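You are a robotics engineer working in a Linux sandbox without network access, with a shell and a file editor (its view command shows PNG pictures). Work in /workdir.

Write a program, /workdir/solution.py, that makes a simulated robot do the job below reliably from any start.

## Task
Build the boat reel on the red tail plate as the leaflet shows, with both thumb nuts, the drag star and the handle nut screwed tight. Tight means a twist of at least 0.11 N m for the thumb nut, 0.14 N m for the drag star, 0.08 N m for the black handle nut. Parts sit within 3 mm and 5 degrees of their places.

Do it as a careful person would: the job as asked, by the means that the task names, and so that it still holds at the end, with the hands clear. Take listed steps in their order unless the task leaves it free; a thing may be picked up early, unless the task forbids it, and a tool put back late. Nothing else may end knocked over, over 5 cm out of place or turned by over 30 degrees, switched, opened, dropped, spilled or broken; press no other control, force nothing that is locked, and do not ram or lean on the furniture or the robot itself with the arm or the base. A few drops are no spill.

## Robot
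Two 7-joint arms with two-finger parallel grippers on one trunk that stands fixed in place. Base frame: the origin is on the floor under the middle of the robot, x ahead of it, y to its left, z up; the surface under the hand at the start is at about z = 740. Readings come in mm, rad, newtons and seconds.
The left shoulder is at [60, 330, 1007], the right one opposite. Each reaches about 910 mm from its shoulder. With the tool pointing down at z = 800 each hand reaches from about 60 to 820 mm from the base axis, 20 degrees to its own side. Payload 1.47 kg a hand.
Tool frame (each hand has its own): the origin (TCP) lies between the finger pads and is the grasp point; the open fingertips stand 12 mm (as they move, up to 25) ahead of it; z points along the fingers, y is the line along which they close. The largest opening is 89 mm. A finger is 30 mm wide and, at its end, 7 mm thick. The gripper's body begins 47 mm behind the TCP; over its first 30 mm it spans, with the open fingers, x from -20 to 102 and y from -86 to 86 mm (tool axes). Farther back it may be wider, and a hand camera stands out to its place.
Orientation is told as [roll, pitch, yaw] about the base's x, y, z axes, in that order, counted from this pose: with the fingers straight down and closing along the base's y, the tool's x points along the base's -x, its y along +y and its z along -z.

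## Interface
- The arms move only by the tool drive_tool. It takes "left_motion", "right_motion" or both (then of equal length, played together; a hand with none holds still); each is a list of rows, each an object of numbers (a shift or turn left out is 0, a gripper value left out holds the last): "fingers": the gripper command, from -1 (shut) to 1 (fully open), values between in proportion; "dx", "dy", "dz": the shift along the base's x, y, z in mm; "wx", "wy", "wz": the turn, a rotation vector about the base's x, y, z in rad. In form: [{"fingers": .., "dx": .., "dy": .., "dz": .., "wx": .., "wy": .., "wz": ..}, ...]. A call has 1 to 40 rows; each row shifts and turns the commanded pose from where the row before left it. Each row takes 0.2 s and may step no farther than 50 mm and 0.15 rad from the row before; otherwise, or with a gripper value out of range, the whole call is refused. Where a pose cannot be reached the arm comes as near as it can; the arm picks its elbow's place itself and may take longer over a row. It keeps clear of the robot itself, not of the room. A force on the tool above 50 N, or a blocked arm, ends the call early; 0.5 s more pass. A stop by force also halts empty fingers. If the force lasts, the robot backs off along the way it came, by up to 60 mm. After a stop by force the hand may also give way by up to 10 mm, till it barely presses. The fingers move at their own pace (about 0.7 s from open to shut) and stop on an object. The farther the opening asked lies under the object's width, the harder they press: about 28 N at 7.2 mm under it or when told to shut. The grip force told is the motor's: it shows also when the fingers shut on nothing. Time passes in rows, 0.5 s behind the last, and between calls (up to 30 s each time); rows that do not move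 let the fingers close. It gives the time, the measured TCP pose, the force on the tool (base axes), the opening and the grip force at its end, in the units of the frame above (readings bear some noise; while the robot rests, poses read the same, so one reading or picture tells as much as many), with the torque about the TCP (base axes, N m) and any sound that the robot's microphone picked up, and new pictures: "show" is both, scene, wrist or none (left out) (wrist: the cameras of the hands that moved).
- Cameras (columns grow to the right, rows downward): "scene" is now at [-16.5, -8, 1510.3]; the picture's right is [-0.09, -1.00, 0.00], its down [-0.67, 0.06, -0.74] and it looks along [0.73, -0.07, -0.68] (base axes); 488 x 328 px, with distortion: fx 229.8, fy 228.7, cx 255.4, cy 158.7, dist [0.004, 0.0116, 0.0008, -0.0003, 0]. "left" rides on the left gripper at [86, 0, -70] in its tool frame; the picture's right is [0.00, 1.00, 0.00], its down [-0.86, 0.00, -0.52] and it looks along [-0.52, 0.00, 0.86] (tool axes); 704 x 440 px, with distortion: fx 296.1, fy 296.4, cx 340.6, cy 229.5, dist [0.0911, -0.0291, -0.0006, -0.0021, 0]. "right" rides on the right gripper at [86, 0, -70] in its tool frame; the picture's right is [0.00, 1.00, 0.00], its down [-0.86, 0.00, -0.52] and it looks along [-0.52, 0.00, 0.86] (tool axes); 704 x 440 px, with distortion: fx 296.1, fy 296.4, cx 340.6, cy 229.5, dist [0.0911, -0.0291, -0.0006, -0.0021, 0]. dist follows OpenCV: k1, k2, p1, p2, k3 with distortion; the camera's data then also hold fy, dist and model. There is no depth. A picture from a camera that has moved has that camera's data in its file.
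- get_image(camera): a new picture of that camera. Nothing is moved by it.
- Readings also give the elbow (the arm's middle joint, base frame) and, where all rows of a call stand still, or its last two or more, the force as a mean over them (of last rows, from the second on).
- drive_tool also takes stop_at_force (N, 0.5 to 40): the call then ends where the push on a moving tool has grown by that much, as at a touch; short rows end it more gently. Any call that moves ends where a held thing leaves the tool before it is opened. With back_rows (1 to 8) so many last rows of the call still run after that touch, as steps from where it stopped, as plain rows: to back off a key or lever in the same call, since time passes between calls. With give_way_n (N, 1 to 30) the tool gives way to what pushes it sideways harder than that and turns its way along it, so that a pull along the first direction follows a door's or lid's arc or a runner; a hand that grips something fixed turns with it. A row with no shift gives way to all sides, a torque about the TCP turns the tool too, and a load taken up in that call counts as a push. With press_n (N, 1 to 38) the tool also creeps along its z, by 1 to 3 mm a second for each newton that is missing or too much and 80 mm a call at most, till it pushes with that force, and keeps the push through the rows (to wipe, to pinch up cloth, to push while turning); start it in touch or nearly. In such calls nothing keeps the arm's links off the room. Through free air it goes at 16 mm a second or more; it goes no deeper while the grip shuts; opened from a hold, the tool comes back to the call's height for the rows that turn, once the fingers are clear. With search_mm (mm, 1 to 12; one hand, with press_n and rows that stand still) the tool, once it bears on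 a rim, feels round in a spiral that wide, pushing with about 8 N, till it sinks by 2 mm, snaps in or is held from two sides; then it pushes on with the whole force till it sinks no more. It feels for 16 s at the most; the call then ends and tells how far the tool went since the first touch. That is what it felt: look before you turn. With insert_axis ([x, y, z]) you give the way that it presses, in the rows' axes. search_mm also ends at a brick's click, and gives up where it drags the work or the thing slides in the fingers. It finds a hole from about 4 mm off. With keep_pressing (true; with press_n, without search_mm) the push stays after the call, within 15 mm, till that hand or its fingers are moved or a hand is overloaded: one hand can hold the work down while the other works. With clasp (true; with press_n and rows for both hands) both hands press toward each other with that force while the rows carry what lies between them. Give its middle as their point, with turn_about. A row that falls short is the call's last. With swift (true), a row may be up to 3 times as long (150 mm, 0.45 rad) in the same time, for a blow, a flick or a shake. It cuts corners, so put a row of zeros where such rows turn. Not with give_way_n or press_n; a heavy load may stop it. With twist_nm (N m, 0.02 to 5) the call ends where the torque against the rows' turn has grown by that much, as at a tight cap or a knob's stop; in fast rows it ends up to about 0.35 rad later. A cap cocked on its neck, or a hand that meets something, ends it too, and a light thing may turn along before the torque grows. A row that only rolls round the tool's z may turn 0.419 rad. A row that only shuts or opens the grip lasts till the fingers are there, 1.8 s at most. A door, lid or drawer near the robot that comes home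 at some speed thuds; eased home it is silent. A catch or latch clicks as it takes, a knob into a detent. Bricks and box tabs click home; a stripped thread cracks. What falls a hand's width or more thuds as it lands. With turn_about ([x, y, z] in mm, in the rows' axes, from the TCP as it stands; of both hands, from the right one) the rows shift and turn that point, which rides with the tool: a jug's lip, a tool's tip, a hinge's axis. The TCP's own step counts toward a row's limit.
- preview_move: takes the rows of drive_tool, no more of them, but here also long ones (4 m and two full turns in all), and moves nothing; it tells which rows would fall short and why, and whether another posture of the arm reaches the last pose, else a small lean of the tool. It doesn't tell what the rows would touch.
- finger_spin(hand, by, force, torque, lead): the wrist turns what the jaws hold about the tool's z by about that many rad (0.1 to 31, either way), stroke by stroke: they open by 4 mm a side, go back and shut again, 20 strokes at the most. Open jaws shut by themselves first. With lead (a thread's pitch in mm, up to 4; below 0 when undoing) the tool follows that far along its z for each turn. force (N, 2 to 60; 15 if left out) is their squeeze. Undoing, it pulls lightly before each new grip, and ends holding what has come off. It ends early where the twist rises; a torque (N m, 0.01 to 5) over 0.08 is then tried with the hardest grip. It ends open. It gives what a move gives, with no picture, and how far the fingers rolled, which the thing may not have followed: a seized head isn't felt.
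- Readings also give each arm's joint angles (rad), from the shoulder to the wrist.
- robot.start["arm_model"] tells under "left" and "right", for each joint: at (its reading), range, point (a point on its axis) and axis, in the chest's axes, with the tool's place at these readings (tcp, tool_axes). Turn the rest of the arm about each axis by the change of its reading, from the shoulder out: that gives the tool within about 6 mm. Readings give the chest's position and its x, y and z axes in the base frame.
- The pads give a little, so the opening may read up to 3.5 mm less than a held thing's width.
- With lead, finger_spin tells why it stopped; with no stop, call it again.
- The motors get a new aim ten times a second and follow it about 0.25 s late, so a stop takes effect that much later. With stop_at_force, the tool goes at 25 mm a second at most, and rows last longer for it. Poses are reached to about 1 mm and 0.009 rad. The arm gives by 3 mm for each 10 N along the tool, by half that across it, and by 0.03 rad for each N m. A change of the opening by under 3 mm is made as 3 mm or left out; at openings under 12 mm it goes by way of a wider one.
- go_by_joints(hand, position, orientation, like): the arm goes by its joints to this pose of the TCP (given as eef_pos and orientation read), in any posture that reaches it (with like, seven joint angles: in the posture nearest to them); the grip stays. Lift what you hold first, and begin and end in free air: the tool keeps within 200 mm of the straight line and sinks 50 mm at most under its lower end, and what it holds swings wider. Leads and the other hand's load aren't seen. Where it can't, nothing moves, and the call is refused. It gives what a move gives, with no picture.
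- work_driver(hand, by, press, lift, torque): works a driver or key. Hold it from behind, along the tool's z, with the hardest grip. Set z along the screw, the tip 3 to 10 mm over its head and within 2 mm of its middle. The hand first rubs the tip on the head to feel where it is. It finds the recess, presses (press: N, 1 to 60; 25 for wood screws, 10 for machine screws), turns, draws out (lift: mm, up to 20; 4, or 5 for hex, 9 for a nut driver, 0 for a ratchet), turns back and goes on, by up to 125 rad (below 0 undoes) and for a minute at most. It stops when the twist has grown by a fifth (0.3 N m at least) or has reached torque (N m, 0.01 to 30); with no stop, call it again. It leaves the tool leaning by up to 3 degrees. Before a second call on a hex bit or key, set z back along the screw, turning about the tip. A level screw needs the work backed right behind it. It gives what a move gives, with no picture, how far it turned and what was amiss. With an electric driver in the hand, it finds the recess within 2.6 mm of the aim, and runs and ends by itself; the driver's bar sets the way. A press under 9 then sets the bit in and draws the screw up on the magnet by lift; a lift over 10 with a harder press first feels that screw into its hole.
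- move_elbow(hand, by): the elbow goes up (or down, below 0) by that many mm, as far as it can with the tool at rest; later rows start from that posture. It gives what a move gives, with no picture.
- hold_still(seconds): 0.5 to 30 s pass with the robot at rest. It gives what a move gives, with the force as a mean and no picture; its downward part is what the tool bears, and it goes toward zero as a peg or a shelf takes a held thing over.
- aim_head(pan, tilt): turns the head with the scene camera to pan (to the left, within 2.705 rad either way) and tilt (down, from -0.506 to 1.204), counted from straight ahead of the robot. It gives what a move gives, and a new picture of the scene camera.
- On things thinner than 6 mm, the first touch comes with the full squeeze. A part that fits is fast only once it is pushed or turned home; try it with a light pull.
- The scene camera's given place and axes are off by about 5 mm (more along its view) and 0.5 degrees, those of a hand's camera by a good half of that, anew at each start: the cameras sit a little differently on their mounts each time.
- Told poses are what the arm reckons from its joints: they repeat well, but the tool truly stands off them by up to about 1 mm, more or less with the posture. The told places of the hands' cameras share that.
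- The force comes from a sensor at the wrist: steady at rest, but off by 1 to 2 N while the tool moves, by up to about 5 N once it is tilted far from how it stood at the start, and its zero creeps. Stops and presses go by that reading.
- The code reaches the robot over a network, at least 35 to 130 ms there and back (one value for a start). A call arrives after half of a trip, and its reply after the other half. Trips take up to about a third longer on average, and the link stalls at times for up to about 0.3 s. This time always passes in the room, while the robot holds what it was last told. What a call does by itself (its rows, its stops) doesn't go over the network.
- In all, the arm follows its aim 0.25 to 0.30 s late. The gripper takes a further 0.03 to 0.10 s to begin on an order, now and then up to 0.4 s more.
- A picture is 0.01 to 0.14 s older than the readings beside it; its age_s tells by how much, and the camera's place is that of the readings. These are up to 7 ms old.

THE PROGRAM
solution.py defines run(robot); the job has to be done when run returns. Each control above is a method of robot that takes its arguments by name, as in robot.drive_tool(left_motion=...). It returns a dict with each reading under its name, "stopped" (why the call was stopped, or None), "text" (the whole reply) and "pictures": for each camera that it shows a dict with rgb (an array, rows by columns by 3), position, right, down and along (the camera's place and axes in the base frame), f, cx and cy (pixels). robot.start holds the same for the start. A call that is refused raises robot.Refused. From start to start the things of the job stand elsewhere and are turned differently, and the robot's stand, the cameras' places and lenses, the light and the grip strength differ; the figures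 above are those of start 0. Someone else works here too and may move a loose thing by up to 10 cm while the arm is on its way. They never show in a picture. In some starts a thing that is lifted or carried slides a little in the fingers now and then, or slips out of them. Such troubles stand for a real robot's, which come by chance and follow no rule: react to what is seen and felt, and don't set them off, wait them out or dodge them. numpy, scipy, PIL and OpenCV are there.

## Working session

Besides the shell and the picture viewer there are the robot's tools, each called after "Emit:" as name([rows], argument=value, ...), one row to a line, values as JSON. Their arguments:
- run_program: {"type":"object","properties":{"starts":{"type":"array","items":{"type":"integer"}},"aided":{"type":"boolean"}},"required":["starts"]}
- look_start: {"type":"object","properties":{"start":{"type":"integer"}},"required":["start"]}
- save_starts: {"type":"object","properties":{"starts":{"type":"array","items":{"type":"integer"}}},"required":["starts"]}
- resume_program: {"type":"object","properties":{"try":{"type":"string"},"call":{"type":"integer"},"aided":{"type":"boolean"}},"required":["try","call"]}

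Start 0 reads:
t: 0.0
left_eef_pos: [397.3, 236.9, 1070.2]
left_orientation: [0.0, 0.002, 0.002]
left_wrist_force: [0.1, 0.1, 0.1]
left_wrist_torque: [-0.01, 0.01, 0.0]
left_gripper_width: 88.8
left_gripper_force: 0.0
left_joint angles: [0.625, -0.456, -0.279, 2.162, -0.122, 1.422, -2.749]
left_elbow: [0.1, 391.0, 1292.0]
right_eef_pos: [444.2, -129.0, 999.2]
right_orientation: [0.0, 0.0, 0.002]
right_wrist_force: [-0.1, 0.0, 0.2]
right_wrist_torque: [-0.01, -0.01, 0.0]
right_gripper_width: 88.8
right_gripper_force: 0.0
right_joint angles: [0.82, -0.147, -0.319, 2.1, -0.049, 1.182, -2.62]
right_elbow: [77.2, -336.1, 1303.8]
chest position: [0.1, -0.0, 1007.1]
chest axes: [[1.0, 0.0004, 0.0], [-0.0004, 1.0, 0.0], [0.0, 0.0, 1.0]]
head pan, tilt: [-0.093, 0.742]
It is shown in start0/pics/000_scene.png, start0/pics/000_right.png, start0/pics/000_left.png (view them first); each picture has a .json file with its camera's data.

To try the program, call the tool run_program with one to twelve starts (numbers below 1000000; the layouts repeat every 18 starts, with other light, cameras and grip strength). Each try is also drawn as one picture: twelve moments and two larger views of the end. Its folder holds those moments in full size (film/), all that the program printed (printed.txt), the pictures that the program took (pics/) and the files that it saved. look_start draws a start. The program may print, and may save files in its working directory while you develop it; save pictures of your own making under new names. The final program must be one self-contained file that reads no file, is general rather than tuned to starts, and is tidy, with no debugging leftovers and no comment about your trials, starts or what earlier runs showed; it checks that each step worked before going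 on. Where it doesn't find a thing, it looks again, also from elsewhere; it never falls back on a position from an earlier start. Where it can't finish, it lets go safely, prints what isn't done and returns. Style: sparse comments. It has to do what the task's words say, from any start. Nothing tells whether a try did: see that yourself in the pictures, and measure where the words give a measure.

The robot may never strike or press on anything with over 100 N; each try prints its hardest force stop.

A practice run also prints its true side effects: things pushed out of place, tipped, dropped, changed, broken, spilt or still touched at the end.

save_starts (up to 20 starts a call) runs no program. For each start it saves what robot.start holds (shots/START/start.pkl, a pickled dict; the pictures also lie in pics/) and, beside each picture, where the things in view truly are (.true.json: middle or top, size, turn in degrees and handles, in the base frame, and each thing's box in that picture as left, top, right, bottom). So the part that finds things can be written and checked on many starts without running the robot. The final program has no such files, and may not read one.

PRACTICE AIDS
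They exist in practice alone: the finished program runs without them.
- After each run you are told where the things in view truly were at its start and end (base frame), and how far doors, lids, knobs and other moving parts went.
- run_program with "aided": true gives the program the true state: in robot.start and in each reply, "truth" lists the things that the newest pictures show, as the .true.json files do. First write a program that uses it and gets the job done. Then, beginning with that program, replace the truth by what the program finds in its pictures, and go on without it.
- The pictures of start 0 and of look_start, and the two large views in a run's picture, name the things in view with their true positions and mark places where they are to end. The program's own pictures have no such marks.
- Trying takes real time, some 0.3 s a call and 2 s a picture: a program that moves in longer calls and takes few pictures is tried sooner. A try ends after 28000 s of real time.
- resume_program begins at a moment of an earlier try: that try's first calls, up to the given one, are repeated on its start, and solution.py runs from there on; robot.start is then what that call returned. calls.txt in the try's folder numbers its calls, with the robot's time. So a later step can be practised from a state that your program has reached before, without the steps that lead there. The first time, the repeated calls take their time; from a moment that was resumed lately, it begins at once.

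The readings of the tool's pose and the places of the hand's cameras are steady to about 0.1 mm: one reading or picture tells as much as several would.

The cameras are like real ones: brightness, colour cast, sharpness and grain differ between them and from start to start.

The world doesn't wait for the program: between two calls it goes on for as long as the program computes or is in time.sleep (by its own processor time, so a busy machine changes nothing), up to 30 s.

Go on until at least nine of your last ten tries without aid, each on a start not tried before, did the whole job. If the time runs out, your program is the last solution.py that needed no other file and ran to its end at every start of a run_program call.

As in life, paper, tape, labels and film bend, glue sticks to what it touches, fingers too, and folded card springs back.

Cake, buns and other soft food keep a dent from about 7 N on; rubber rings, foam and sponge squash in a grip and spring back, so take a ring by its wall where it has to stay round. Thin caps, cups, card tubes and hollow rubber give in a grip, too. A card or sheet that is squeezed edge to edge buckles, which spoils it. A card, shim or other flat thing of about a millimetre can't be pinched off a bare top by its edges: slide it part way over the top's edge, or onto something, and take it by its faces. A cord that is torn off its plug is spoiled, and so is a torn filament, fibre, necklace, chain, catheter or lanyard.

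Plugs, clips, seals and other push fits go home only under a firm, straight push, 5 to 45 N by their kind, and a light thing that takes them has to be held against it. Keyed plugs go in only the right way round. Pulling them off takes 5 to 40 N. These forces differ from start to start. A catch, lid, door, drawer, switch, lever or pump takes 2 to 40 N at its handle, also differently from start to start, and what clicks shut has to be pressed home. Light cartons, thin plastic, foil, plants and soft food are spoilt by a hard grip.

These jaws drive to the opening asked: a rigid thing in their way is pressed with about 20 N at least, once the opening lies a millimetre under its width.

```bash
cd /workdir; ls -laR . | head -50; cat start0/pics/*.json; nproc; free -g; python3 -V
```

```text
.:
total 16
drwxr-xr-x  4 agent agent 4096 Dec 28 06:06 .
drwxr-xr-x 22 root  root  4096 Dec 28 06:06 ..
drwxr-xr-x  2 agent agent 4096 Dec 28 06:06 pics
drwxr-xr-x  3 agent agent 4096 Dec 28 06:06 start0

./pics:
total 8
drwxr-xr-x 2 agent agent 4096 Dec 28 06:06 .
drwxr-xr-x 4 agent agent 4096 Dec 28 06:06 ..

./start0:
total 12
drwxr-xr-x 3 agent agent 4096 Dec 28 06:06 .
drwxr-xr-x 4 agent agent 4096 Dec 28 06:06 ..
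drwxr-xr-x 2 agent agent 4096 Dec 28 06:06 pics

./start0/pics:
total 960
drwxr-xr-x 2 agent agent   4096 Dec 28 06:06 .
drwxr-xr-x 3 agent agent   4096 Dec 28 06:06 ..
-rw-r--r-- 1 agent agent    273 Jan  1  1970 000_left.json
-rw-r--r-- 1 agent agent 387997 Jan  1  1970 000_left.png
-rw-r--r-- 1 agent agent    271 Jan  1  1970 000_right.json
-rw-r--r-- 1 agent agent 370902 Jan  1  1970 000_right.png
-rw-r--r-- 1 agent agent    271 Jan  1  1970 000_scene.json
-rw-r--r-- 1 agent agent 199248 Jan  1  1970 000_scene.png
{"position": [311.1, 236.1, 1139.8], "right": [-0.0025, 1.0, 0.0015], "down": [0.8572, 0.0014, 0.5151], "along": [0.5151, 0.0025, -0.8572], "f": 296.1, "cx": 340.6, "cy": 229.5, "fy": 296.4, "dist": [0.0911, -0.0291, -0.0006, -0.0021, 0], "model": "radial", "age_s": 0.023}{"position": [357.6, -129.9, 1069.8], "right": [-0.002, 1.0, 0.0007], "down": [0.856, 0.0013, 0.5171], "along": [0.5171, 0.0016, -0.856], "f": 296.1, "cx": 340.6, "cy": 229.5, "fy": 296.4, "dist": [0.0911, -0.0291, -0.0006, -0.0021, 0], "model": "radial", "age_s": 0.017}{"position": [-16.5, -8.0, 1510.3], "right": [-0.0923, -0.9957, 0.0], "down": [-0.6726, 0.0623, -0.7374], "along": [0.7343, -0.068, -0.6755], "f": 229.8, "cx": 255.4, "cy": 158.7, "fy": 228.7, "dist": [0.004, 0.0116, 0.0008, -0.0003, 0], "model": "radial", "age_s": 0.02}2
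               total        used        free      shared  buff/cache   available
Mem:               3           0           3           0           0           3
Swap:              0           0           0
Python 3.13.15
```

View /workdir/start0/pics/000_scene.png

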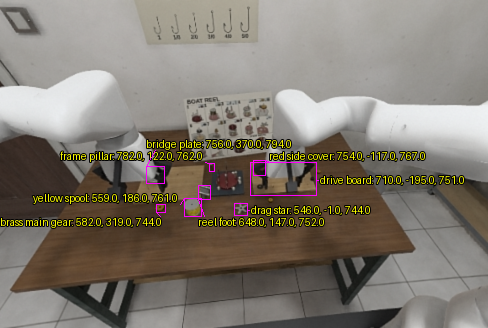

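View /workdir/start0/pics/000_right.png

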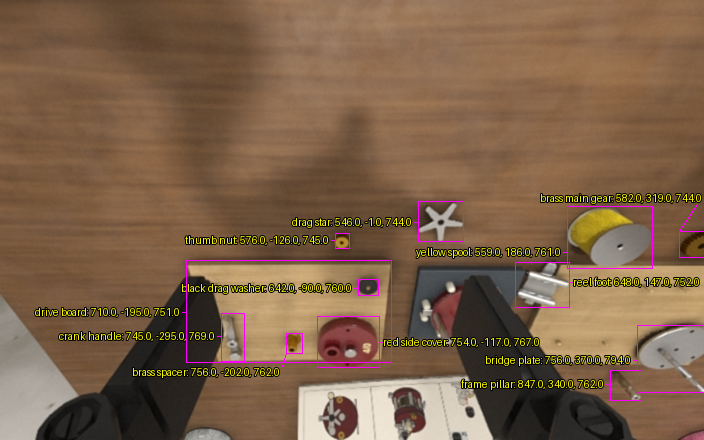

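View /workdir/start0/pics/000_left.png

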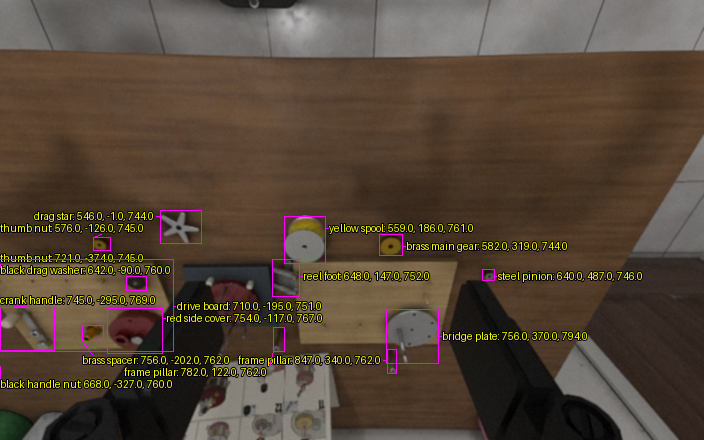

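Emit:
save_starts(starts=[0,1,2,3,4,5,6,7,8,9,10,11,12,13,14,15,16,17])

```text
shots/0: start.pkl, pics/000_scene.true.json, pics/000_right.true.json, pics/000_left.true.json
shots/1: start.pkl, pics/000_scene.true.json, pics/000_right.true.json, pics/000_left.true.json
shots/2: start.pkl, pics/000_scene.true.json, pics/000_right.true.json, pics/000_left.true.json
shots/3: start.pkl, pics/000_scene.true.json, pics/000_right.true.json, pics/000_left.true.json
shots/4: start.pkl, pics/000_scene.true.json, pics/000_right.true.json, pics/000_left.true.json
shots/5: start.pkl, pics/000_scene.true.json, pics/000_right.true.json, pics/000_left.true.json
shots/6: start.pkl, pics/000_scene.true.json, pics/000_right.true.json, pics/000_left.true.json
shots/7: start.pkl, pics/000_scene.true.json, pics/000_right.true.json, pics/000_left.true.json
shots/8: start.pkl, pics/000_scene.true.json, pics/000_right.true.json, pics/000_left.true.json
shots/9: start.pkl, pics/000_scene.true.json, pics/000_right.true.json, pics/000_left.true.json
shots/10: start.pkl, pics/000_scene.true.json, pics/000_right.true.json, pics/000_left.true.json
shots/11: start.pkl, pics/000_scene.true.json, pics/000_right.true.json, pics/000_left.true.json
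shots/12: start.pkl, pics/000_scene.true.json, pics/000_right.true.json, pics/000_left.true.json
shots/13: start.pkl, pics/000_scene.true.json, pics/000_right.true.json, pics/000_left.true.json
shots/14: start.pkl, pics/000_scene.true.json, pics/000_right.true.json, pics/000_left.true.json
shots/15: start.pkl, pics/000_scene.true.json, pics/000_right.true.json, pics/000_left.true.json
shots/16: start.pkl, pics/000_scene.true.json, pics/000_right.true.json, pics/000_left.true.json
shots/17: start.pkl, pics/000_scene.true.json, pics/000_right.true.json, pics/000_left.true.json
```

Emit:
look_start(start=1)

```text
t: 0.0
left_eef_pos: [433.4, 162.9, 1072.7]
left_orientation: [0.002, 0.002, 0.0]
left_wrist_force: [0.0, 0.0, 0.0]
left_wrist_torque: [0.0, 0.0, 0.0]
left_gripper_width: 88.7
left_gripper_force: 0.0
left_joint angles: [0.691, -0.243, -0.236, 1.984, -0.058, 1.396, -2.669]
left_elbow: [52.0, 353.0, 1303.9]
right_eef_pos: [356.4, -162.4, 1094.4]
right_orientation: [0.0, 0.0, 0.0]
right_wrist_force: [0.1, 0.0, 0.0]
right_wrist_torque: [0.0, 0.02, 0.0]
right_gripper_width: 88.7
right_gripper_force: 0.1
right_joint angles: [1.114, -0.525, -0.438, 2.11, -0.215, 1.515, -2.402]
right_elbow: [32.9, -435.0, 1284.0]
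chest position: [-0.0, 0.1, 1007.0]
chest axes: [[1.0, 0.0, 0.0], [0.0, 1.0, 0.0], [0.0, 0.0, 1.0]]
head pan, tilt: [-0.042, 0.916]
pictures: runs/002_start1/pics/000_scene.png, runs/002_start1/pics/000_right.png, runs/002_start1/pics/000_left.png
```

```bash
cd /workdir; ls -R shots/0 runs; for c in scene left right; do echo $c; cat shots/0/pics/000_$c.true.json; echo; done; python3 -c "
import pickle
d=pickle.load(open('shots/0/start.pkl','rb'))
for k,v in d.items():
    if k=='pictures':
        for c,p in v.items():
            print(c,{a:(b if a!='rgb' else b.shape) for a,b in p.items()})
    else: print(k,':',v)
"; pip list 2>/dev/null
```

```text
runs:
002_start1

runs/002_start1:
pics

runs/002_start1/pics:
000_left.json
000_left.png
000_right.json
000_right.png
000_scene.json
000_scene.png

shots/0:
pics
start.pkl

shots/0/pics:
000_left.json
000_left.png
000_left.true.json
000_right.json
000_right.png
000_right.true.json
000_scene.json
000_scene.png
000_scene.true.json
scene
{"time_s": 0.0, "things": [{"name": "yellow spool", "centre": [559.0, 186.0, 761.0], "size": [58.0, 58.0, 42.0], "yaw": 78.0, "tilt": 0, "foot_top_z": [740.0, 782.0], "box": [184, 198, 201, 216]}, {"name": "frame pillar", "centre": [847.0, 340.0, 762.0], "size": [12.0, 12.0, 44.0], "yaw": -47.0, "tilt": 0, "foot_top_z": [740.0, 784.0]}, {"name": "frame pillar", "centre": [782.0, 122.0, 762.0], "size": [12.0, 12.0, 44.0], "yaw": -158.0, "tilt": 0, "foot_top_z": [740.0, 784.0], "box": [209, 163, 214, 171]}, {"name": "reel foot", "centre": [648.0, 147.0, 752.0], "size": [17.0, 76.0, 44.0], "yaw": -90.0, "tilt": 112, "foot_top_z": [734.0, 769.0], "box": [198, 185, 210, 199]}, {"name": "bridge plate", "centre": [756.0, 370.0, 794.0], "size": [94.0, 94.0, 69.0], "yaw": -90.0, "tilt": 0, "foot_top_z":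 [760.0, 829.0], "box": [146, 166, 164, 183]}, {"name": "steel pinion", "centre": [640.0, 487.0, 746.0], "size": [13.0, 13.0, 12.0], "yaw": -13.0, "tilt": 0, "foot_top_z": [740.0, 752.0]}, {"name": "brass main gear", "centre": [582.0, 319.0, 744.0], "size": [32.0, 32.0, 8.0], "yaw": 66.0, "tilt": 0, "foot_top_z": [740.0, 748.0], "box": [156, 204, 165, 212]}, {"name": "black drag washer", "centre": [642.0, -90.0, 760.0], "size": [27.0, 27.0, 3.0], "yaw": -90.0, "tilt": 0, "foot_top_z": [759.0, 762.0]}, {"name": "brass spacer", "centre": [756.0, -202.0, 762.0], "size": [24.0, 24.0, 21.0], "yaw": 32.0, "tilt": 0, "foot_top_z": [752.0, 773.0]}, {"name": "red side cover", "centre": [754.0, -117.0, 767.0], "size": [94.0, 94.0, 30.0], "yaw": -90.0, "tilt": 0, "foot_top_z": [752.0, 782.0], "box": [253, 160, 265, 175]}, {"name": "crank handle", "centre": [745.0, -295.0, 769.0], "size": [18.0, 97.0, 34.0], "yaw": -90.0, "tilt": 0, "foot_top_z": [752.0, 786.0]}, {"name": "thumb nut", "centre": [721.0, -374.0, 745.0], "size": [18.0, 18.0, 10.0], "yaw": -134.0, "tilt": 0, "foot_top_z": [740.0, 750.0]}, {"name": "thumb nut", "centre": [576.0, -126.0, 745.0], "size": [18.0, 18.0, 10.0], "yaw": 38.0, "tilt": 0, "foot_top_z": [740.0, 750.0]}, {"name": "drag star", "centre": [546.0, -1.0, 744.0], "size": [52.0, 54.0, 9.0], "yaw": 81.0, "tilt": 0, "foot_top_z": [740.0, 749.0], "box": [234, 203, 247, 215]}, {"name": "black handle nut", "centre": [668.0, -327.0, 760.0], "size": [18.0, 18.0, 16.0], "yaw": 148.0, "tilt": 0, "foot_top_z": [752.0, 767.0]}, {"name": "drive board", "centre": [710.0, -195.0, 751.0], "size": [270.0, 200.0, 23.0], "yaw": -90.0, "tilt": 0, "foot_top_z": [740.0, 763.0], "box": [250, 162, 316, 195]}]}
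left
{"time_s": 0.0, "things": [{"name": "yellow spool", "centre": [559.0, 186.0, 761.0], "size": [58.0, 58.0, 42.0], "yaw": 78.0, "tilt": 0, "foot_top_z": [740.0, 782.0], "box": [284, 216, 325, 263]}, {"name": "frame pillar", "centre": [847.0, 340.0, 762.0], "size": [12.0, 12.0, 44.0], "yaw": -47.0, "tilt": 0, "foot_top_z": [740.0, 784.0], "box": [387, 349, 396, 373]}, {"name": "frame pillar", "centre": [782.0, 122.0, 762.0], "size": [12.0, 12.0, 44.0], "yaw": -158.0, "tilt": 0, "foot_top_z": [740.0, 784.0], "box": [273, 327, 284, 351]}, {"name": "reel foot", "centre": [648.0, 147.0, 752.0], "size": [17.0, 76.0, 44.0], "yaw": -90.0, "tilt": 112, "foot_top_z": [734.0, 769.0], "box": [272, 259, 299, 296]}, {"name": "bridge plate", "centre": [756.0, 370.0, 794.0], "size": [94.0, 94.0, 69.0], "yaw": -90.0, "tilt": 0, "foot_top_z": [760.0, 829.0], "box": [386, 309, 438, 363]}, {"name": "steel pinion", "centre": [640.0, 487.0, 746.0], "size": [13.0, 13.0, 12.0], "yaw": -13.0, "tilt": 0, "foot_top_z": [740.0, 752.0], "box": [482, 269, 494, 280]}, {"name": "brass main gear", "centre": [582.0, 319.0, 744.0], "size": [32.0, 32.0, 8.0], "yaw": 66.0, "tilt": 0, "foot_top_z": [740.0, 748.0], "box": [379, 234, 402, 255]}, {"name": "black drag washer", "centre": [642.0, -90.0, 760.0], "size": [27.0, 27.0, 3.0], "yaw": -90.0, "tilt": 0, "foot_top_z": [759.0, 762.0], "box": [126, 276, 146, 290]}, {"name": "brass spacer", "centre": [756.0, -202.0, 762.0], "size": [24.0, 24.0, 21.0], "yaw": 32.0, "tilt": 0, "foot_top_z": [752.0, 773.0], "box": [82, 325, 103, 341]}, {"name": "red side cover", "centre": [754.0, -117.0, 767.0], "size": [94.0, 94.0, 30.0], "yaw": -90.0, "tilt": 0, "foot_top_z": [752.0, 782.0], "box": [107, 308, 162, 353]}, {"name": "crank handle", "centre": [745.0, -295.0, 769.0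], "size": [18.0, 97.0, 34.0], "yaw": -90.0, "tilt": 0, "foot_top_z": [752.0, 786.0], "box": [0, 307, 54, 350]}, {"name": "thumb nut", "centre": [721.0, -374.0, 745.0], "size": [18.0, 18.0, 10.0], "yaw": -134.0, "tilt": 0, "foot_top_z": [740.0, 750.0], "box": [-25, 308, -7, 320]}, {"name": "thumb nut", "centre": [576.0, -126.0, 745.0], "size": [18.0, 18.0, 10.0], "yaw": 38.0, "tilt": 0, "foot_top_z": [740.0, 750.0], "box": [93, 237, 110, 250]}, {"name": "drag star", "centre": [546.0, -1.0, 744.0], "size": [52.0, 54.0, 9.0], "yaw": 81.0, "tilt": 0, "foot_top_z": [740.0, 749.0], "box": [160, 210, 201, 243]}, {"name": "black handle nut", "centre": [668.0, -327.0, 760.0], "size": [18.0, 18.0, 16.0], "yaw": 148.0, "tilt": 0, "foot_top_z": [752.0, 767.0], "box": [-23, 289, -3, 303]}, {"name": "drive board", "centre": [710.0, -195.0, 751.0], "size": [270.0, 200.0, 23.0], "yaw": -90.0, "tilt": 0, "foot_top_z": [740.0, 763.0], "box": [-33, 259, 173, 351]}]}
right
{"time_s": 0.0, "things": [{"name": "yellow spool", "centre": [559.0, 186.0, 761.0], "size": [58.0, 58.0, 42.0], "yaw": 78.0, "tilt": 0, "foot_top_z": [740.0, 782.0], "box": [567, 206, 652, 268]}, {"name": "frame pillar", "centre": [847.0, 340.0, 762.0], "size": [12.0, 12.0, 44.0], "yaw": -47.0, "tilt": 0, "foot_top_z": [740.0, 784.0], "box": [610, 370, 641, 400]}, {"name": "frame pillar", "centre": [782.0, 122.0, 762.0], "size": [12.0, 12.0, 44.0], "yaw": -158.0, "tilt": 0, "foot_top_z": [740.0, 784.0]}, {"name": "reel foot", "centre": [648.0, 147.0, 752.0], "size": [17.0, 76.0, 44.0], "yaw": -90.0, "tilt": 112, "foot_top_z": [734.0, 769.0], "box": [515, 262, 569, 307]}, {"name": "bridge plate", "centre": [756.0, 370.0, 794.0], "size": [94.0, 94.0, 69.0], "yaw": -90.0, "tilt": 0, "foot_top_z": [760.0, 829.0], "box": [637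, 325, 714, 392]}, {"name": "steel pinion", "centre": [640.0, 487.0, 746.0], "size": [13.0, 13.0, 12.0], "yaw": -13.0, "tilt": 0, "foot_top_z": [740.0, 752.0]}, {"name": "brass main gear", "centre": [582.0, 319.0, 744.0], "size": [32.0, 32.0, 8.0], "yaw": 66.0, "tilt": 0, "foot_top_z": [740.0, 748.0], "box": [679, 231, 715, 257]}, {"name": "black drag washer", "centre": [642.0, -90.0, 760.0], "size": [27.0, 27.0, 3.0], "yaw": -90.0, "tilt": 0, "foot_top_z": [759.0, 762.0], "box": [358, 279, 378, 295]}, {"name": "brass spacer", "centre": [756.0, -202.0, 762.0], "size": [24.0, 24.0, 21.0], "yaw": 32.0, "tilt": 0, "foot_top_z": [752.0, 773.0], "box": [286, 333, 302, 353]}, {"name": "red side cover", "centre": [754.0, -117.0, 767.0], "size": [94.0, 94.0, 30.0], "yaw": -90.0, "tilt": 0, "foot_top_z": [752.0, 782.0], "box": [317, 316, 379, 367]}, {"name": "crank handle", "centre": [745.0, -295.0, 769.0], "size": [18.0, 97.0, 34.0], "yaw": -90.0, "tilt": 0, "foot_top_z": [752.0, 786.0], "box": [221, 313, 244, 361]}, {"name": "thumb nut", "centre": [721.0, -374.0, 745.0], "size": [18.0, 18.0, 10.0], "yaw": -134.0, "tilt": 0, "foot_top_z": [740.0, 750.0]}, {"name": "thumb nut", "centre": [576.0, -126.0, 745.0], "size": [18.0, 18.0, 10.0], "yaw": 38.0, "tilt": 0, "foot_top_z": [740.0, 750.0], "box": [335, 233, 349, 248]}, {"name": "drag star", "centre": [546.0, -1.0, 744.0], "size": [52.0, 54.0, 9.0], "yaw": 81.0, "tilt": 0, "foot_top_z": [740.0, 749.0], "box": [418, 201, 463, 241]}, {"name": "black handle nut", "centre": [668.0, -327.0, 760.0], "size": [18.0, 18.0, 16.0], "yaw": 148.0, "tilt": 0, "foot_top_z": [752.0, 767.0]}, {"name": "drive board", "centre": [710.0, -195.0, 751.0], "size": [270.0, 200.0, 23.0], "yaw": -90.0, "tilt": 0, "foot_top_z": [740.0, 763.0], "box": [186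, 260, 391, 362]}]}
stopped : None
text : t: 0.0
left_eef_pos: [397.3, 236.9, 1070.2]
left_orientation: [0.0, 0.002, 0.002]
left_wrist_force: [0.1, 0.1, 0.1]
left_wrist_torque: [-0.01, 0.01, 0.0]
left_gripper_width: 88.8
left_gripper_force: 0.0
left_joint angles: [0.625, -0.456, -0.279, 2.162, -0.122, 1.422, -2.749]
left_elbow: [0.1, 391.0, 1292.0]
right_eef_pos: [444.2, -129.0, 999.2]
right_orientation: [0.0, 0.0, 0.002]
right_wrist_force: [-0.1, 0.0, 0.2]
right_wrist_torque: [-0.01, -0.01, 0.0]
right_gripper_width: 88.8
right_gripper_force: 0.0
right_joint angles: [0.82, -0.147, -0.319, 2.1, -0.049, 1.182, -2.62]
right_elbow: [77.2, -336.1, 1303.8]
chest position: [0.1, -0.0, 1007.1]
chest axes: [[1.0, 0.0004, 0.0], [-0.0004, 1.0, 0.0], [0.0, 0.0, 1.0]]
head pan, tilt: [-0.093, 0.742]
t : 0.0
left_eef_pos : [397.3, 236.9, 1070.2]
left_orientation : [0.0, 0.002, 0.002]
left_wrist_force : [0.1, 0.1, 0.1]
left_wrist_torque : [-0.01, 0.01, 0.0]
left_gripper_width : 88.8
left_gripper_force : 0.0
left_joint angles : [0.625, -0.456, -0.279, 2.162, -0.122, 1.422, -2.749]
left_elbow : [0.1, 391.0, 1292.0]
right_eef_pos : [444.2, -129.0, 999.2]
right_orientation : [0.0, 0.0, 0.002]
right_wrist_force : [-0.1, 0.0, 0.2]
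right_wrist_torque : [-0.01, -0.01, 0.0]
right_gripper_width : 88.8
right_gripper_force : 0.0
right_joint angles : [0.82, -0.147, -0.319, 2.1, -0.049, 1.182, -2.62]
right_elbow : [77.2, -336.1, 1303.8]
chest position : [0.1, -0.0, 1007.1]
chest axes : [[1.0, 0.0004, 0.0], [-0.0004, 1.0, 0.0], [0.0, 0.0, 1.0]]
head pan, tilt : [-0.093, 0.742]
scene {'position': array([ -16.5,   -8. , 1510.3]), 'right': array([-0.0923, -0.9957,  0.    ]), 'down': array([-0.6726,  0.0623, -0.7374]), 'along': array([ 0.7343, -0.068 , -0.6755]), 'f': 229.8, 'cx': 255.4, 'cy': 158.7, 'fy': 228.7, 'dist': array([ 0.004 ,  0.0116,  0.0008, -0.0003,  0.    ]), 'model': 'radial', 'age_s': 0.02, 'rgb': (328, 488, 3)}
right {'position': array([ 357.6, -129.9, 1069.8]), 'right': array([-2.e-03,  1.e+00,  7.e-04]), 'down': array([0.856 , 0.0013, 0.5171]), 'along': array([ 0.5171,  0.0016, -0.856 ]), 'f': 296.1, 'cx': 340.6, 'cy': 229.5, 'fy': 296.4, 'dist': array([ 0.0911, -0.0291, -0.0006, -0.0021,  0.    ]), 'model': 'radial', 'age_s': 0.017, 'rgb': (440, 704, 3)}
left {'position': array([ 311.1,  236.1, 1139.8]), 'right': array([-0.0025,  1.    ,  0.0015]), 'down': array([0.8572, 0.0014, 0.5151]), 'along': array([ 0.5151,  0.0025, -0.8572]), 'f': 296.1, 'cx': 340.6, 'cy': 229.5, 'fy': 296.4, 'dist': array([ 0.0911, -0.0291, -0.0006, -0.0021,  0.    ]), 'model': 'radial', 'age_s': 0.023, 'rgb': (440, 704, 3)}
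arm_model : {'left': {'at': [0.62518, -0.45605, -0.27838, 2.16281, -0.12235, 1.42314, -2.74837], 'range': [[-3.05433, 3.05433], [-2.02458, 2.05949], [-3.05433, 3.05433], [-0.05236, 3.15905], [-3.05433, 3.05433], [-1.65806, 3.10669], [-3.05433, 3.05433]], 'point': [[60.0, 330.0, 0.0], [60.0, 330.0, 0.0], [-44.6, 405.5, 263.1], [0.6, 390.7, 285.3], [327.7, 265.5, 310.1], [327.7, 265.5, 310.1], [397.7, 236.5, 212.9]], 'axis': [[0.0, 0.0, -1.0], [0.5853, 0.8108, 0.0], [0.3571, -0.2577, -0.8978], [0.3626, 0.924, -0.121], [-0.9136, 0.3781, 0.1497], [0.3824, 0.924, -0.0003], [0.0025, -0.0007, 1.0]], 'slides': [False, False, False, False, False, False, False], 'tcp': [397.3, 236.6, 63.1], 'tool_axes': [[-1.0, -0.0009, 0.0025], [-0.0009, 1.0, 0.0007], [-0.0025, 0.0007, -1.0]]}, 'right': {'at': [0.8203, -0.14661, -0.32009, 2.09928, -0.04957, 1.18229, -2.61991], 'range': [[-3.05433, 3.05433], [-2.02458, 2.05949], [-3.05433, 3.05433], [-0.05236, 3.15905], [-3.05433, 3.05433], [-1.65806, 3.10669], [-3.05433, 3.05433]], 'point': [[60.0, -330.0, 0.0], [60.0, -330.0, 0.0], [30.8, -361.3, 289.9], [76.5, -336.5, 297.1], [378.5, -167.1, 238.9], [378.5, -167.1, 238.9], [444.4, -129.2, 141.9]], 'axis': [[0.0, 0.0, 1.0], [-0.7313, 0.682, 0.0], [-0.0997, -0.1069, 0.9893], [-0.482, 0.875, 0.046], [0.802, 0.4617, -0.3791], [-0.4989, 0.8667, 0.0001], [-0.0003, -0.0001, -1.0]], 'slides': [False, False, False, False, False, False, False], 'tcp': [444.3, -129.2, -7.9], 'tool_axes': [[-1.0, -0.0006, 0.0003], [-0.0006, 1.0, -0.0001], [-0.0003, -0.0001, -1.0]]}}
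```

View /workdir/runs/002_start1/pics/000_scene.png

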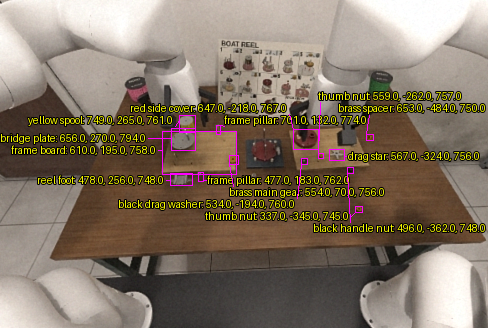

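View /workdir/runs/002_start1/pics/000_right.png

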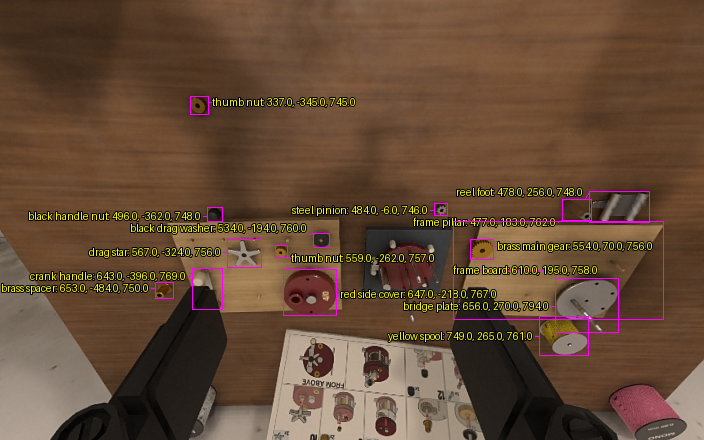

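```bash
cd /workdir; python3 -c "
import json,glob,pickle
for s in range(18):
    T={}
    for c in ['scene','left','right']:
        for t in json.load(open(f'shots/{s}/pics/000_{c}.true.json'))['things']:
            T[(t['name'],tuple(t['centre']))]=t
    d=pickle.load(open(f'shots/{s}/start.pkl','rb'))
    print('== start',s,d['left_eef_pos'],d['right_eef_pos'],d['chest position'],d['head pan, tilt'])
    for k in sorted(T):
        t=T[k]
        print('   ',t['name'].ljust(18),[int(x) for x in t['centre']],[int(x) for x in t['size']],'yaw',t['yaw'],'tilt',t['tilt'],t['foot_top_z'], {a:b for a,b in t.items() if a not in ('name','centre','size','yaw','tilt','foot_top_z','box')} or '')
" > alltrue.txt; sed -n 1,130p alltrue.txt; python3 -c "
import numpy, scipy, cv2, PIL; print(numpy.__version__, scipy.__version__, cv2.__version__, PIL.__version__)"; python3 -c "import matplotlib" ; python3 -c "import torch"; python3 -c "import sklearn"; which gcc g++
```

```text
== start 0 [397.3, 236.9, 1070.2] [444.2, -129.0, 999.2] [0.1, -0.0, 1007.1] [-0.093, 0.742]
    black drag washer  [642, -90, 760] [27, 27, 3] yaw -90.0 tilt 0 [759.0, 762.0] 
    black handle nut   [668, -327, 760] [18, 18, 16] yaw 148.0 tilt 0 [752.0, 767.0] 
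    brass main gear    [582, 319, 744] [32, 32, 8] yaw 66.0 tilt 0 [740.0, 748.0] 
    brass spacer       [756, -202, 762] [24, 24, 21] yaw 32.0 tilt 0 [752.0, 773.0] 
    bridge plate       [756, 370, 794] [94, 94, 69] yaw -90.0 tilt 0 [760.0, 829.0] 
    crank handle       [745, -295, 769] [18, 97, 34] yaw -90.0 tilt 0 [752.0, 786.0] 
    drag star          [546, -1, 744] [52, 54, 9] yaw 81.0 tilt 0 [740.0, 749.0] 
    drive board        [710, -195, 751] [270, 200, 23] yaw -90.0 tilt 0 [740.0, 763.0] 
    frame pillar       [782, 122, 762] [12, 12, 44] yaw -158.0 tilt 0 [740.0, 784.0] 
    frame pillar       [847, 340, 762] [12, 12, 44] yaw -47.0 tilt 0 [740.0, 784.0] 
    red side cover     [754, -117, 767] [94, 94, 30] yaw -90.0 tilt 0 [752.0, 782.0] 
    reel foot          [648, 147, 752] [17, 76, 44] yaw -90.0 tilt 112 [734.0, 769.0] 
    steel pinion       [640, 487, 746] [13, 13, 12] yaw -13.0 tilt 0 [740.0, 752.0] 
    thumb nut          [576, -126, 745] [18, 18, 10] yaw 38.0 tilt 0 [740.0, 750.0] 
    thumb nut          [721, -374, 745] [18, 18, 10] yaw -134.0 tilt 0 [740.0, 750.0] 
    yellow spool       [559, 186, 761] [58, 58, 42] yaw 78.0 tilt 0 [740.0, 782.0] 
== start 1 [433.4, 162.9, 1072.7] [356.4, -162.4, 1094.4] [-0.0, 0.1, 1007.0] [-0.042, 0.916]
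    black drag washer  [534, -194, 760] [27, 27, 3] yaw -88.0 tilt 0 [759.0, 762.0] 
    black handle nut   [496, -362, 748] [18, 18, 16] yaw -117.0 tilt 0 [740.0, 755.0] 
    brass main gear    [554, 70, 756] [32, 32, 8] yaw 119.0 tilt 0 [752.0, 760.0] 
    brass spacer       [653, -484, 750] [24, 24, 21] yaw -43.0 tilt 0 [740.0, 761.0] 
    bridge plate       [656, 270, 794] [94, 94, 69] yaw -90.0 tilt 0 [760.0, 829.0] 
    crank handle       [643, -396, 769] [18, 97, 34] yaw -88.0 tilt 0 [752.0, 786.0] 
    drag star          [567, -324, 756] [52, 54, 9] yaw -38.0 tilt 0 [752.0, 761.0] 
    frame board        [610, 195, 758] [270, 200, 36] yaw -90.0 tilt 0 [740.0, 776.0] 
    frame pillar       [477, 183, 762] [12, 12, 44] yaw -27.0 tilt 0 [740.0, 784.0] 
    frame pillar       [701, 132, 774] [12, 12, 44] yaw 155.0 tilt 0 [752.0, 796.0] 
    red side cover     [647, -218, 767] [94, 94, 30] yaw -88.0 tilt 0 [752.0, 782.0] 
    reel foot          [478, 256, 748] [17, 76, 44] yaw 177.0 tilt 90 [740.0, 757.0] 
    steel pinion       [484, -6, 746] [13, 13, 12] yaw -20.0 tilt 0 [740.0, 752.0] 
    thumb nut          [337, -345, 745] [18, 18, 10] yaw -55.0 tilt 0 [740.0, 750.0] 
    thumb nut          [559, -262, 757] [18, 18, 10] yaw -78.0 tilt 0 [752.0, 761.0] 
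    yellow spool       [749, 265, 761] [58, 58, 42] yaw -173.0 tilt 0 [740.0, 782.0] 
== start 2 [429.3, 173.4, 1010.9] [445.7, -124.5, 1031.3] [0.2, 0.1, 1007.1] [-0.084, 0.885]
    black drag washer  [599, -124, 760] [27, 27, 3] yaw -90.0 tilt 0 [759.0, 762.0] 
    black handle nut   [603, -441, 748] [18, 18, 16] yaw -178.0 tilt 0 [740.0, 755.0] 
    brass main gear    [446, 112, 744] [32, 32, 8] yaw 46.0 tilt 0 [740.0, 748.0] 
    brass spacer       [527, -356, 750] [24, 24, 21] yaw 30.0 tilt 0 [740.0, 761.0] 
    bridge plate       [706, 320, 794] [94, 94, 69] yaw -90.0 tilt 0 [760.0, 829.0] 
    crank handle       [703, -328, 769] [18, 97, 34] yaw -90.0 tilt 0 [752.0, 786.0] 
    drag star          [554, -274, 750] [52, 54, 9] yaw -164.0 tilt 18 [736.0, 764.0] 
    frame pillar       [756, 114, 774] [12, 12, 44] yaw 165.0 tilt 0 [752.0, 796.0] 
    frame pillar       [777, 353, 762] [12, 12, 44] yaw 92.0 tilt 0 [740.0, 784.0] 
    red side cover     [711, -150, 767] [94, 94, 30] yaw -90.0 tilt 0 [752.0, 782.0] 
    reel foot          [751, 205, 760] [17, 76, 44] yaw 1.0 tilt 90 [752.0, 769.0] 
    steel pinion       [748, 81, 746] [13, 13, 12] yaw 60.0 tilt 0 [740.0, 752.0] 
    tail plate         [640, -6, 797] [106, 94, 90] yaw -90.0 tilt 0 [752.0, 842.0] 
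    thumb nut          [507, 100, 745] [18, 18, 10] yaw -83.0 tilt 0 [740.0, 750.0] 
    thumb nut          [512, -152, 745] [18, 18, 10] yaw 65.0 tilt 0 [740.0, 750.0] 
    yellow spool       [623, 200, 773] [58, 58, 42] yaw -75.0 tilt 0 [752.0, 794.0] 
== start 3 [429.5, 172.0, 1057.4] [344.3, -612.2, 1097.8] [0.2, -0.2, 1007.0] [-0.136, 0.878]
    black drag washer  [642, -140, 760] [27, 27, 3] yaw -90.0 tilt 0 [759.0, 762.0] 
    black handle nut   [806, -269, 760] [18, 18, 16] yaw -6.0 tilt 0 [752.0, 767.0] 
    brass main gear    [719, 175, 756] [32, 32, 8] yaw -13.0 tilt 0 [752.0, 760.0] 
    brass spacer       [729, -95, 755] [24, 24, 21] yaw -156.0 tilt 33 [737.0, 773.0] 
    bridge plate       [756, 320, 794] [94, 94, 69] yaw -90.0 tilt 0 [760.0, 829.0] 
    crank handle       [745, -345, 769] [18, 97, 34] yaw -90.0 tilt 0 [752.0, 786.0] 
    drag star          [668, -242, 756] [52, 54, 9] yaw -129.0 tilt 0 [752.0, 761.0] 
    frame board        [710, 245, 758] [270, 200, 36] yaw -90.0 tilt 0 [740.0, 776.0] 
    frame pillar       [703, 134, 774] [12, 12, 44] yaw 135.0 tilt 0 [752.0, 796.0] 
    frame pillar       [862, 235, 762] [12, 12, 44] yaw 142.0 tilt 0 [740.0, 784.0] 
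    red side cover     [637, -431, 755] [94, 94, 30] yaw 2.0 tilt 0 [740.0, 770.0] 
    reel foot          [586, 234, 762] [17, 76, 44] yaw 149.0 tilt 0 [740.0, 784.0] 
    steel pinion       [659, 373, 758] [13, 13, 12] yaw -129.0 tilt 0 [752.0, 764.0] 
    thumb nut          [577, -155, 745] [18, 18, 10] yaw 160.0 tilt 0 [740.0, 750.0] 
    thumb nut          [776, -142, 757] [18, 18, 10] yaw 142.0 tilt 0 [752.0, 761.0] 
    yellow spool       [568, 58, 761] [58, 58, 42] yaw -17.0 tilt 0 [740.0, 782.0] 
== start 4 [426.6, 179.6, 1079.3] [416.7, -201.4, 1030.9] [0.0, -0.1, 1006.9] [-0.063, 0.869]
    black drag washer  [592, -140, 760] [27, 27, 3] yaw -90.0 tilt 0 [759.0, 762.0] 
    black handle nut   [522, -409, 748] [18, 18, 16] yaw 83.0 tilt 0 [740.0, 755.0] 
    brass main gear    [873, 315, 744] [32, 32, 8] yaw 102.0 tilt 0 [740.0, 748.0] 
    brass spacer       [545, -275, 755] [24, 24, 21] yaw 151.0 tilt 31 [738.0, 772.0] 
    bridge plate       [706, 320, 794] [94, 94, 69] yaw -90.0 tilt 0 [760.0, 829.0] 
    crank handle       [695, -345, 769] [18, 97, 34] yaw -90.0 tilt 0 [752.0, 786.0] 
    drag star          [478, -94, 744] [52, 54, 9] yaw 166.0 tilt 0 [740.0, 749.0] 
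    drive board        [660, -245, 751] [270, 200, 23] yaw -90.0 tilt 0 [740.0, 763.0] 
    frame pillar       [523, 121, 762] [12, 12, 44] yaw 58.0 tilt 0 [740.0, 784.0] 
    frame pillar       [764, 42, 762] [12, 12, 44] yaw 1.0 tilt 0 [740.0, 784.0] 
    red side cover     [708, -193, 767] [94, 94, 30] yaw 21.0 tilt 0 [752.0, 782.0] 
    reel foot          [553, 287, 759] [17, 76, 44] yaw -180.0 tilt 89 [739.0, 778.0] 
    steel pinion       [800, 355, 746] [13, 13, 12] yaw -156.0 tilt 0 [740.0, 752.0] 
    thumb nut          [683, -399, 745] [18, 18, 10] yaw 61.0 tilt 0 [740.0, 750.0] 
    thumb nut          [741, -385, 749] [18, 18, 10] yaw -180.0 tilt 90 [736.0, 761.0] 
    yellow spool       [583, 131, 773] [58, 58, 42] yaw -4.0 tilt 0 [752.0, 794.0] 
== start 5 [375.1, 110.8, 1081.6] [453.8, -210.8, 1000.4] [-0.1, -0.1, 1007.0] [-0.091, 0.888]
    black drag washer  [542, -190, 760] [27, 27, 3] yaw -90.0 tilt 0 [759.0, 762.0] 
    black handle nut   [498, -376, 748] [18, 18, 16] yaw -54.0 tilt 0 [740.0, 755.0] 
    brass main gear    [744, 14, 744] [32, 32, 8] yaw -65.0 tilt 0 [740.0, 748.0] 
    brass spacer       [599, -444, 755] [24, 24, 21] yaw 98.0 tilt 33 [739.0, 772.0] 
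    bridge plate       [656, 270, 794] [94, 94, 69] yaw -90.0 tilt 0 [760.0, 829.0] 
    crank handle       [645, -395, 769] [18, 97, 34] yaw -90.0 tilt 0 [752.0, 786.0] 
    drag star          [704, -324, 756] [52, 54, 9] yaw 21.0 tilt 0 [752.0, 761.0] 
    drive board        [610, -295, 751] [270, 200, 23] yaw -90.0 tilt 0 [740.0, 763.0] 
    frame pillar       [488, 144, 762] [12, 12, 44] yaw -88.0 tilt 0 [740.0, 784.0] 
    frame pillar       [695, 87, 774] [12, 12, 44] yaw -76.0 tilt 0 [752.0, 796.0] 
    red side cover     [629, -217, 767] [94, 94, 30] yaw 1.0 tilt 0 [752.0, 782.0] 
    reel foot          [479, 203, 762] [17, 76, 44] yaw 41.0 tilt 0 [740.0, 784.0] 
    steel pinion       [691, -23, 746] [13, 13, 12] yaw 121.0 tilt 0 [740.0, 752.0] 
    thumb nut          [430, -191, 745] [18, 18, 10] yaw 89.0 tilt 0 [740.0, 750.0] 
    thumb nut          [669, -469, 745] [18, 18, 10] yaw 21.0 tilt 0 [740.0, 750.0] 
    yellow spool       [489, 335, 768] [58, 58, 42] yaw -134.0 tilt 15 [737.0, 799.0] 
== start 6 [552.1, 343.9, 997.2] [367.7, -135.1, 1094.3] [0.1, -0.1, 1007.0] [0.094, 0.836]
    black drag washer  [592, -140, 760] [27, 27, 3] yaw -90.0 tilt 0 [759.0, 762.0] 
    black handle nut   [786, -90, 748] [18, 18, 16] yaw -95.0 tilt 0 [740.0, 755.0] 
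    brass main gear    [726, 199, 756] [32, 32, 8] yaw -23.0 tilt 0 [752.0, 760.0] 
    brass spacer       [771, 16, 750] [24, 24, 21] yaw 33.0 tilt 0 [740.0, 761.0] 
    bridge plate       [706, 320, 794] [94, 94, 69] yaw -90.0 tilt 0 [760.0, 829.0] 
    crank handle       [695, -345, 769] [18, 97, 34] yaw -90.0 tilt 0 [752.0, 786.0] 
    drag star          [605, -265, 756] [52, 54, 9] yaw 18.0 tilt 0 [752.0, 761.0] 
    frame board        [660, 245, 758] [270, 200, 36] yaw -90.0 tilt 0 [740.0, 776.0] 
    frame pillar       [535, 56, 762] [12, 12, 44] yaw 140.0 tilt 0 [740.0, 784.0] 
    frame pillar       [633, 154, 774] [12, 12, 44] yaw 12.0 tilt 0 [752.0, 796.0] 
    red side cover     [704, -167, 767] [94, 94, 30] yaw -90.0 tilt 0 [752.0, 782.0] 
    reel foot          [522, 291, 762] [17, 76, 44] yaw -130.0 tilt 0 [740.0, 784.0] 
    steel pinion       [793, 77, 746] [13, 13, 12] yaw 179.0 tilt 0 [740.0, 752.0] 
    thumb nut          [519, -198, 745] [18, 18, 10] yaw 112.0 tilt 0 [740.0, 750.0] 
    thumb nut          [607, -425, 745] [18, 18, 10] yaw 141.0 tilt 0 [740.0, 750.0] 
    yellow spool       [556, 417, 761] [58, 58, 42] yaw 136.0 tilt 0 [740.0, 782.0] 
== start 7 [364.7, 142.6, 1094.9] [481.5, -217.7, 1001.2] [-0.1, -0.1, 1007.0] [-0.19, 0.899]
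    black drag washer  [594, -231, 760] [27, 27, 3] yaw -89.0 tilt 0 [759.0, 762.0] 
    black handle nut   [549, -459, 749] [18, 18, 16] yaw -95.0 tilt 90 [738.0, 760.0] 
    brass main gear    [803, 179, 744] [32, 32, 8] yaw 71.0 tilt 0 [740.0, 748.0] 
    brass spacer       [517, -281, 750] [24, 24, 21] yaw 90.0 tilt 0 [740.0, 761.0] 
    bridge plate       [687, 231, 794] [94, 94, 69] yaw -85.0 tilt 0 [760.0, 829.0] 
    crank handle       [702, -433, 769] [18, 97, 34] yaw -89.0 tilt 0 [752.0, 786.0] 
    drag star          [753, -525, 744] [52, 54, 9] yaw 13.0 tilt 0 [740.0, 749.0] 
    frame pillar       [692, 84, 774] [12, 12, 44] yaw 24.0 tilt 0 [752.0, 796.0] 
    frame pillar       [774, -97, 762] [12, 12, 44] yaw -144.0 tilt 0 [740.0, 784.0] 
    red side cover     [712, -330, 767] [94, 94, 30] yaw -173.0 tilt 0 [752.0, 782.0] 
2.3.5 1.16.1 4.12.0 12.3.0Traceback (most recent call last):
  File "<string>", line 1, in <module>
    import matplotlib
ModuleNotFoundError: No module named 'matplotlib'
Traceback (most recent call last):
  File "<string>", line 1, in <module>
    import torch
ModuleNotFoundError: No module named 'torch'
Traceback (most recent call last):
  File "<string>", line 1, in <module>
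    import sklearn
ModuleNotFoundError: No module named 'sklearn'
which: no gcc in (/usr/local/sbin:/usr/local/bin:/usr/sbin:/usr/bin:/sbin:/bin)
which: no g++ in (/usr/local/sbin:/usr/local/bin:/usr/sbin:/usr/bin:/sbin:/bin)
```

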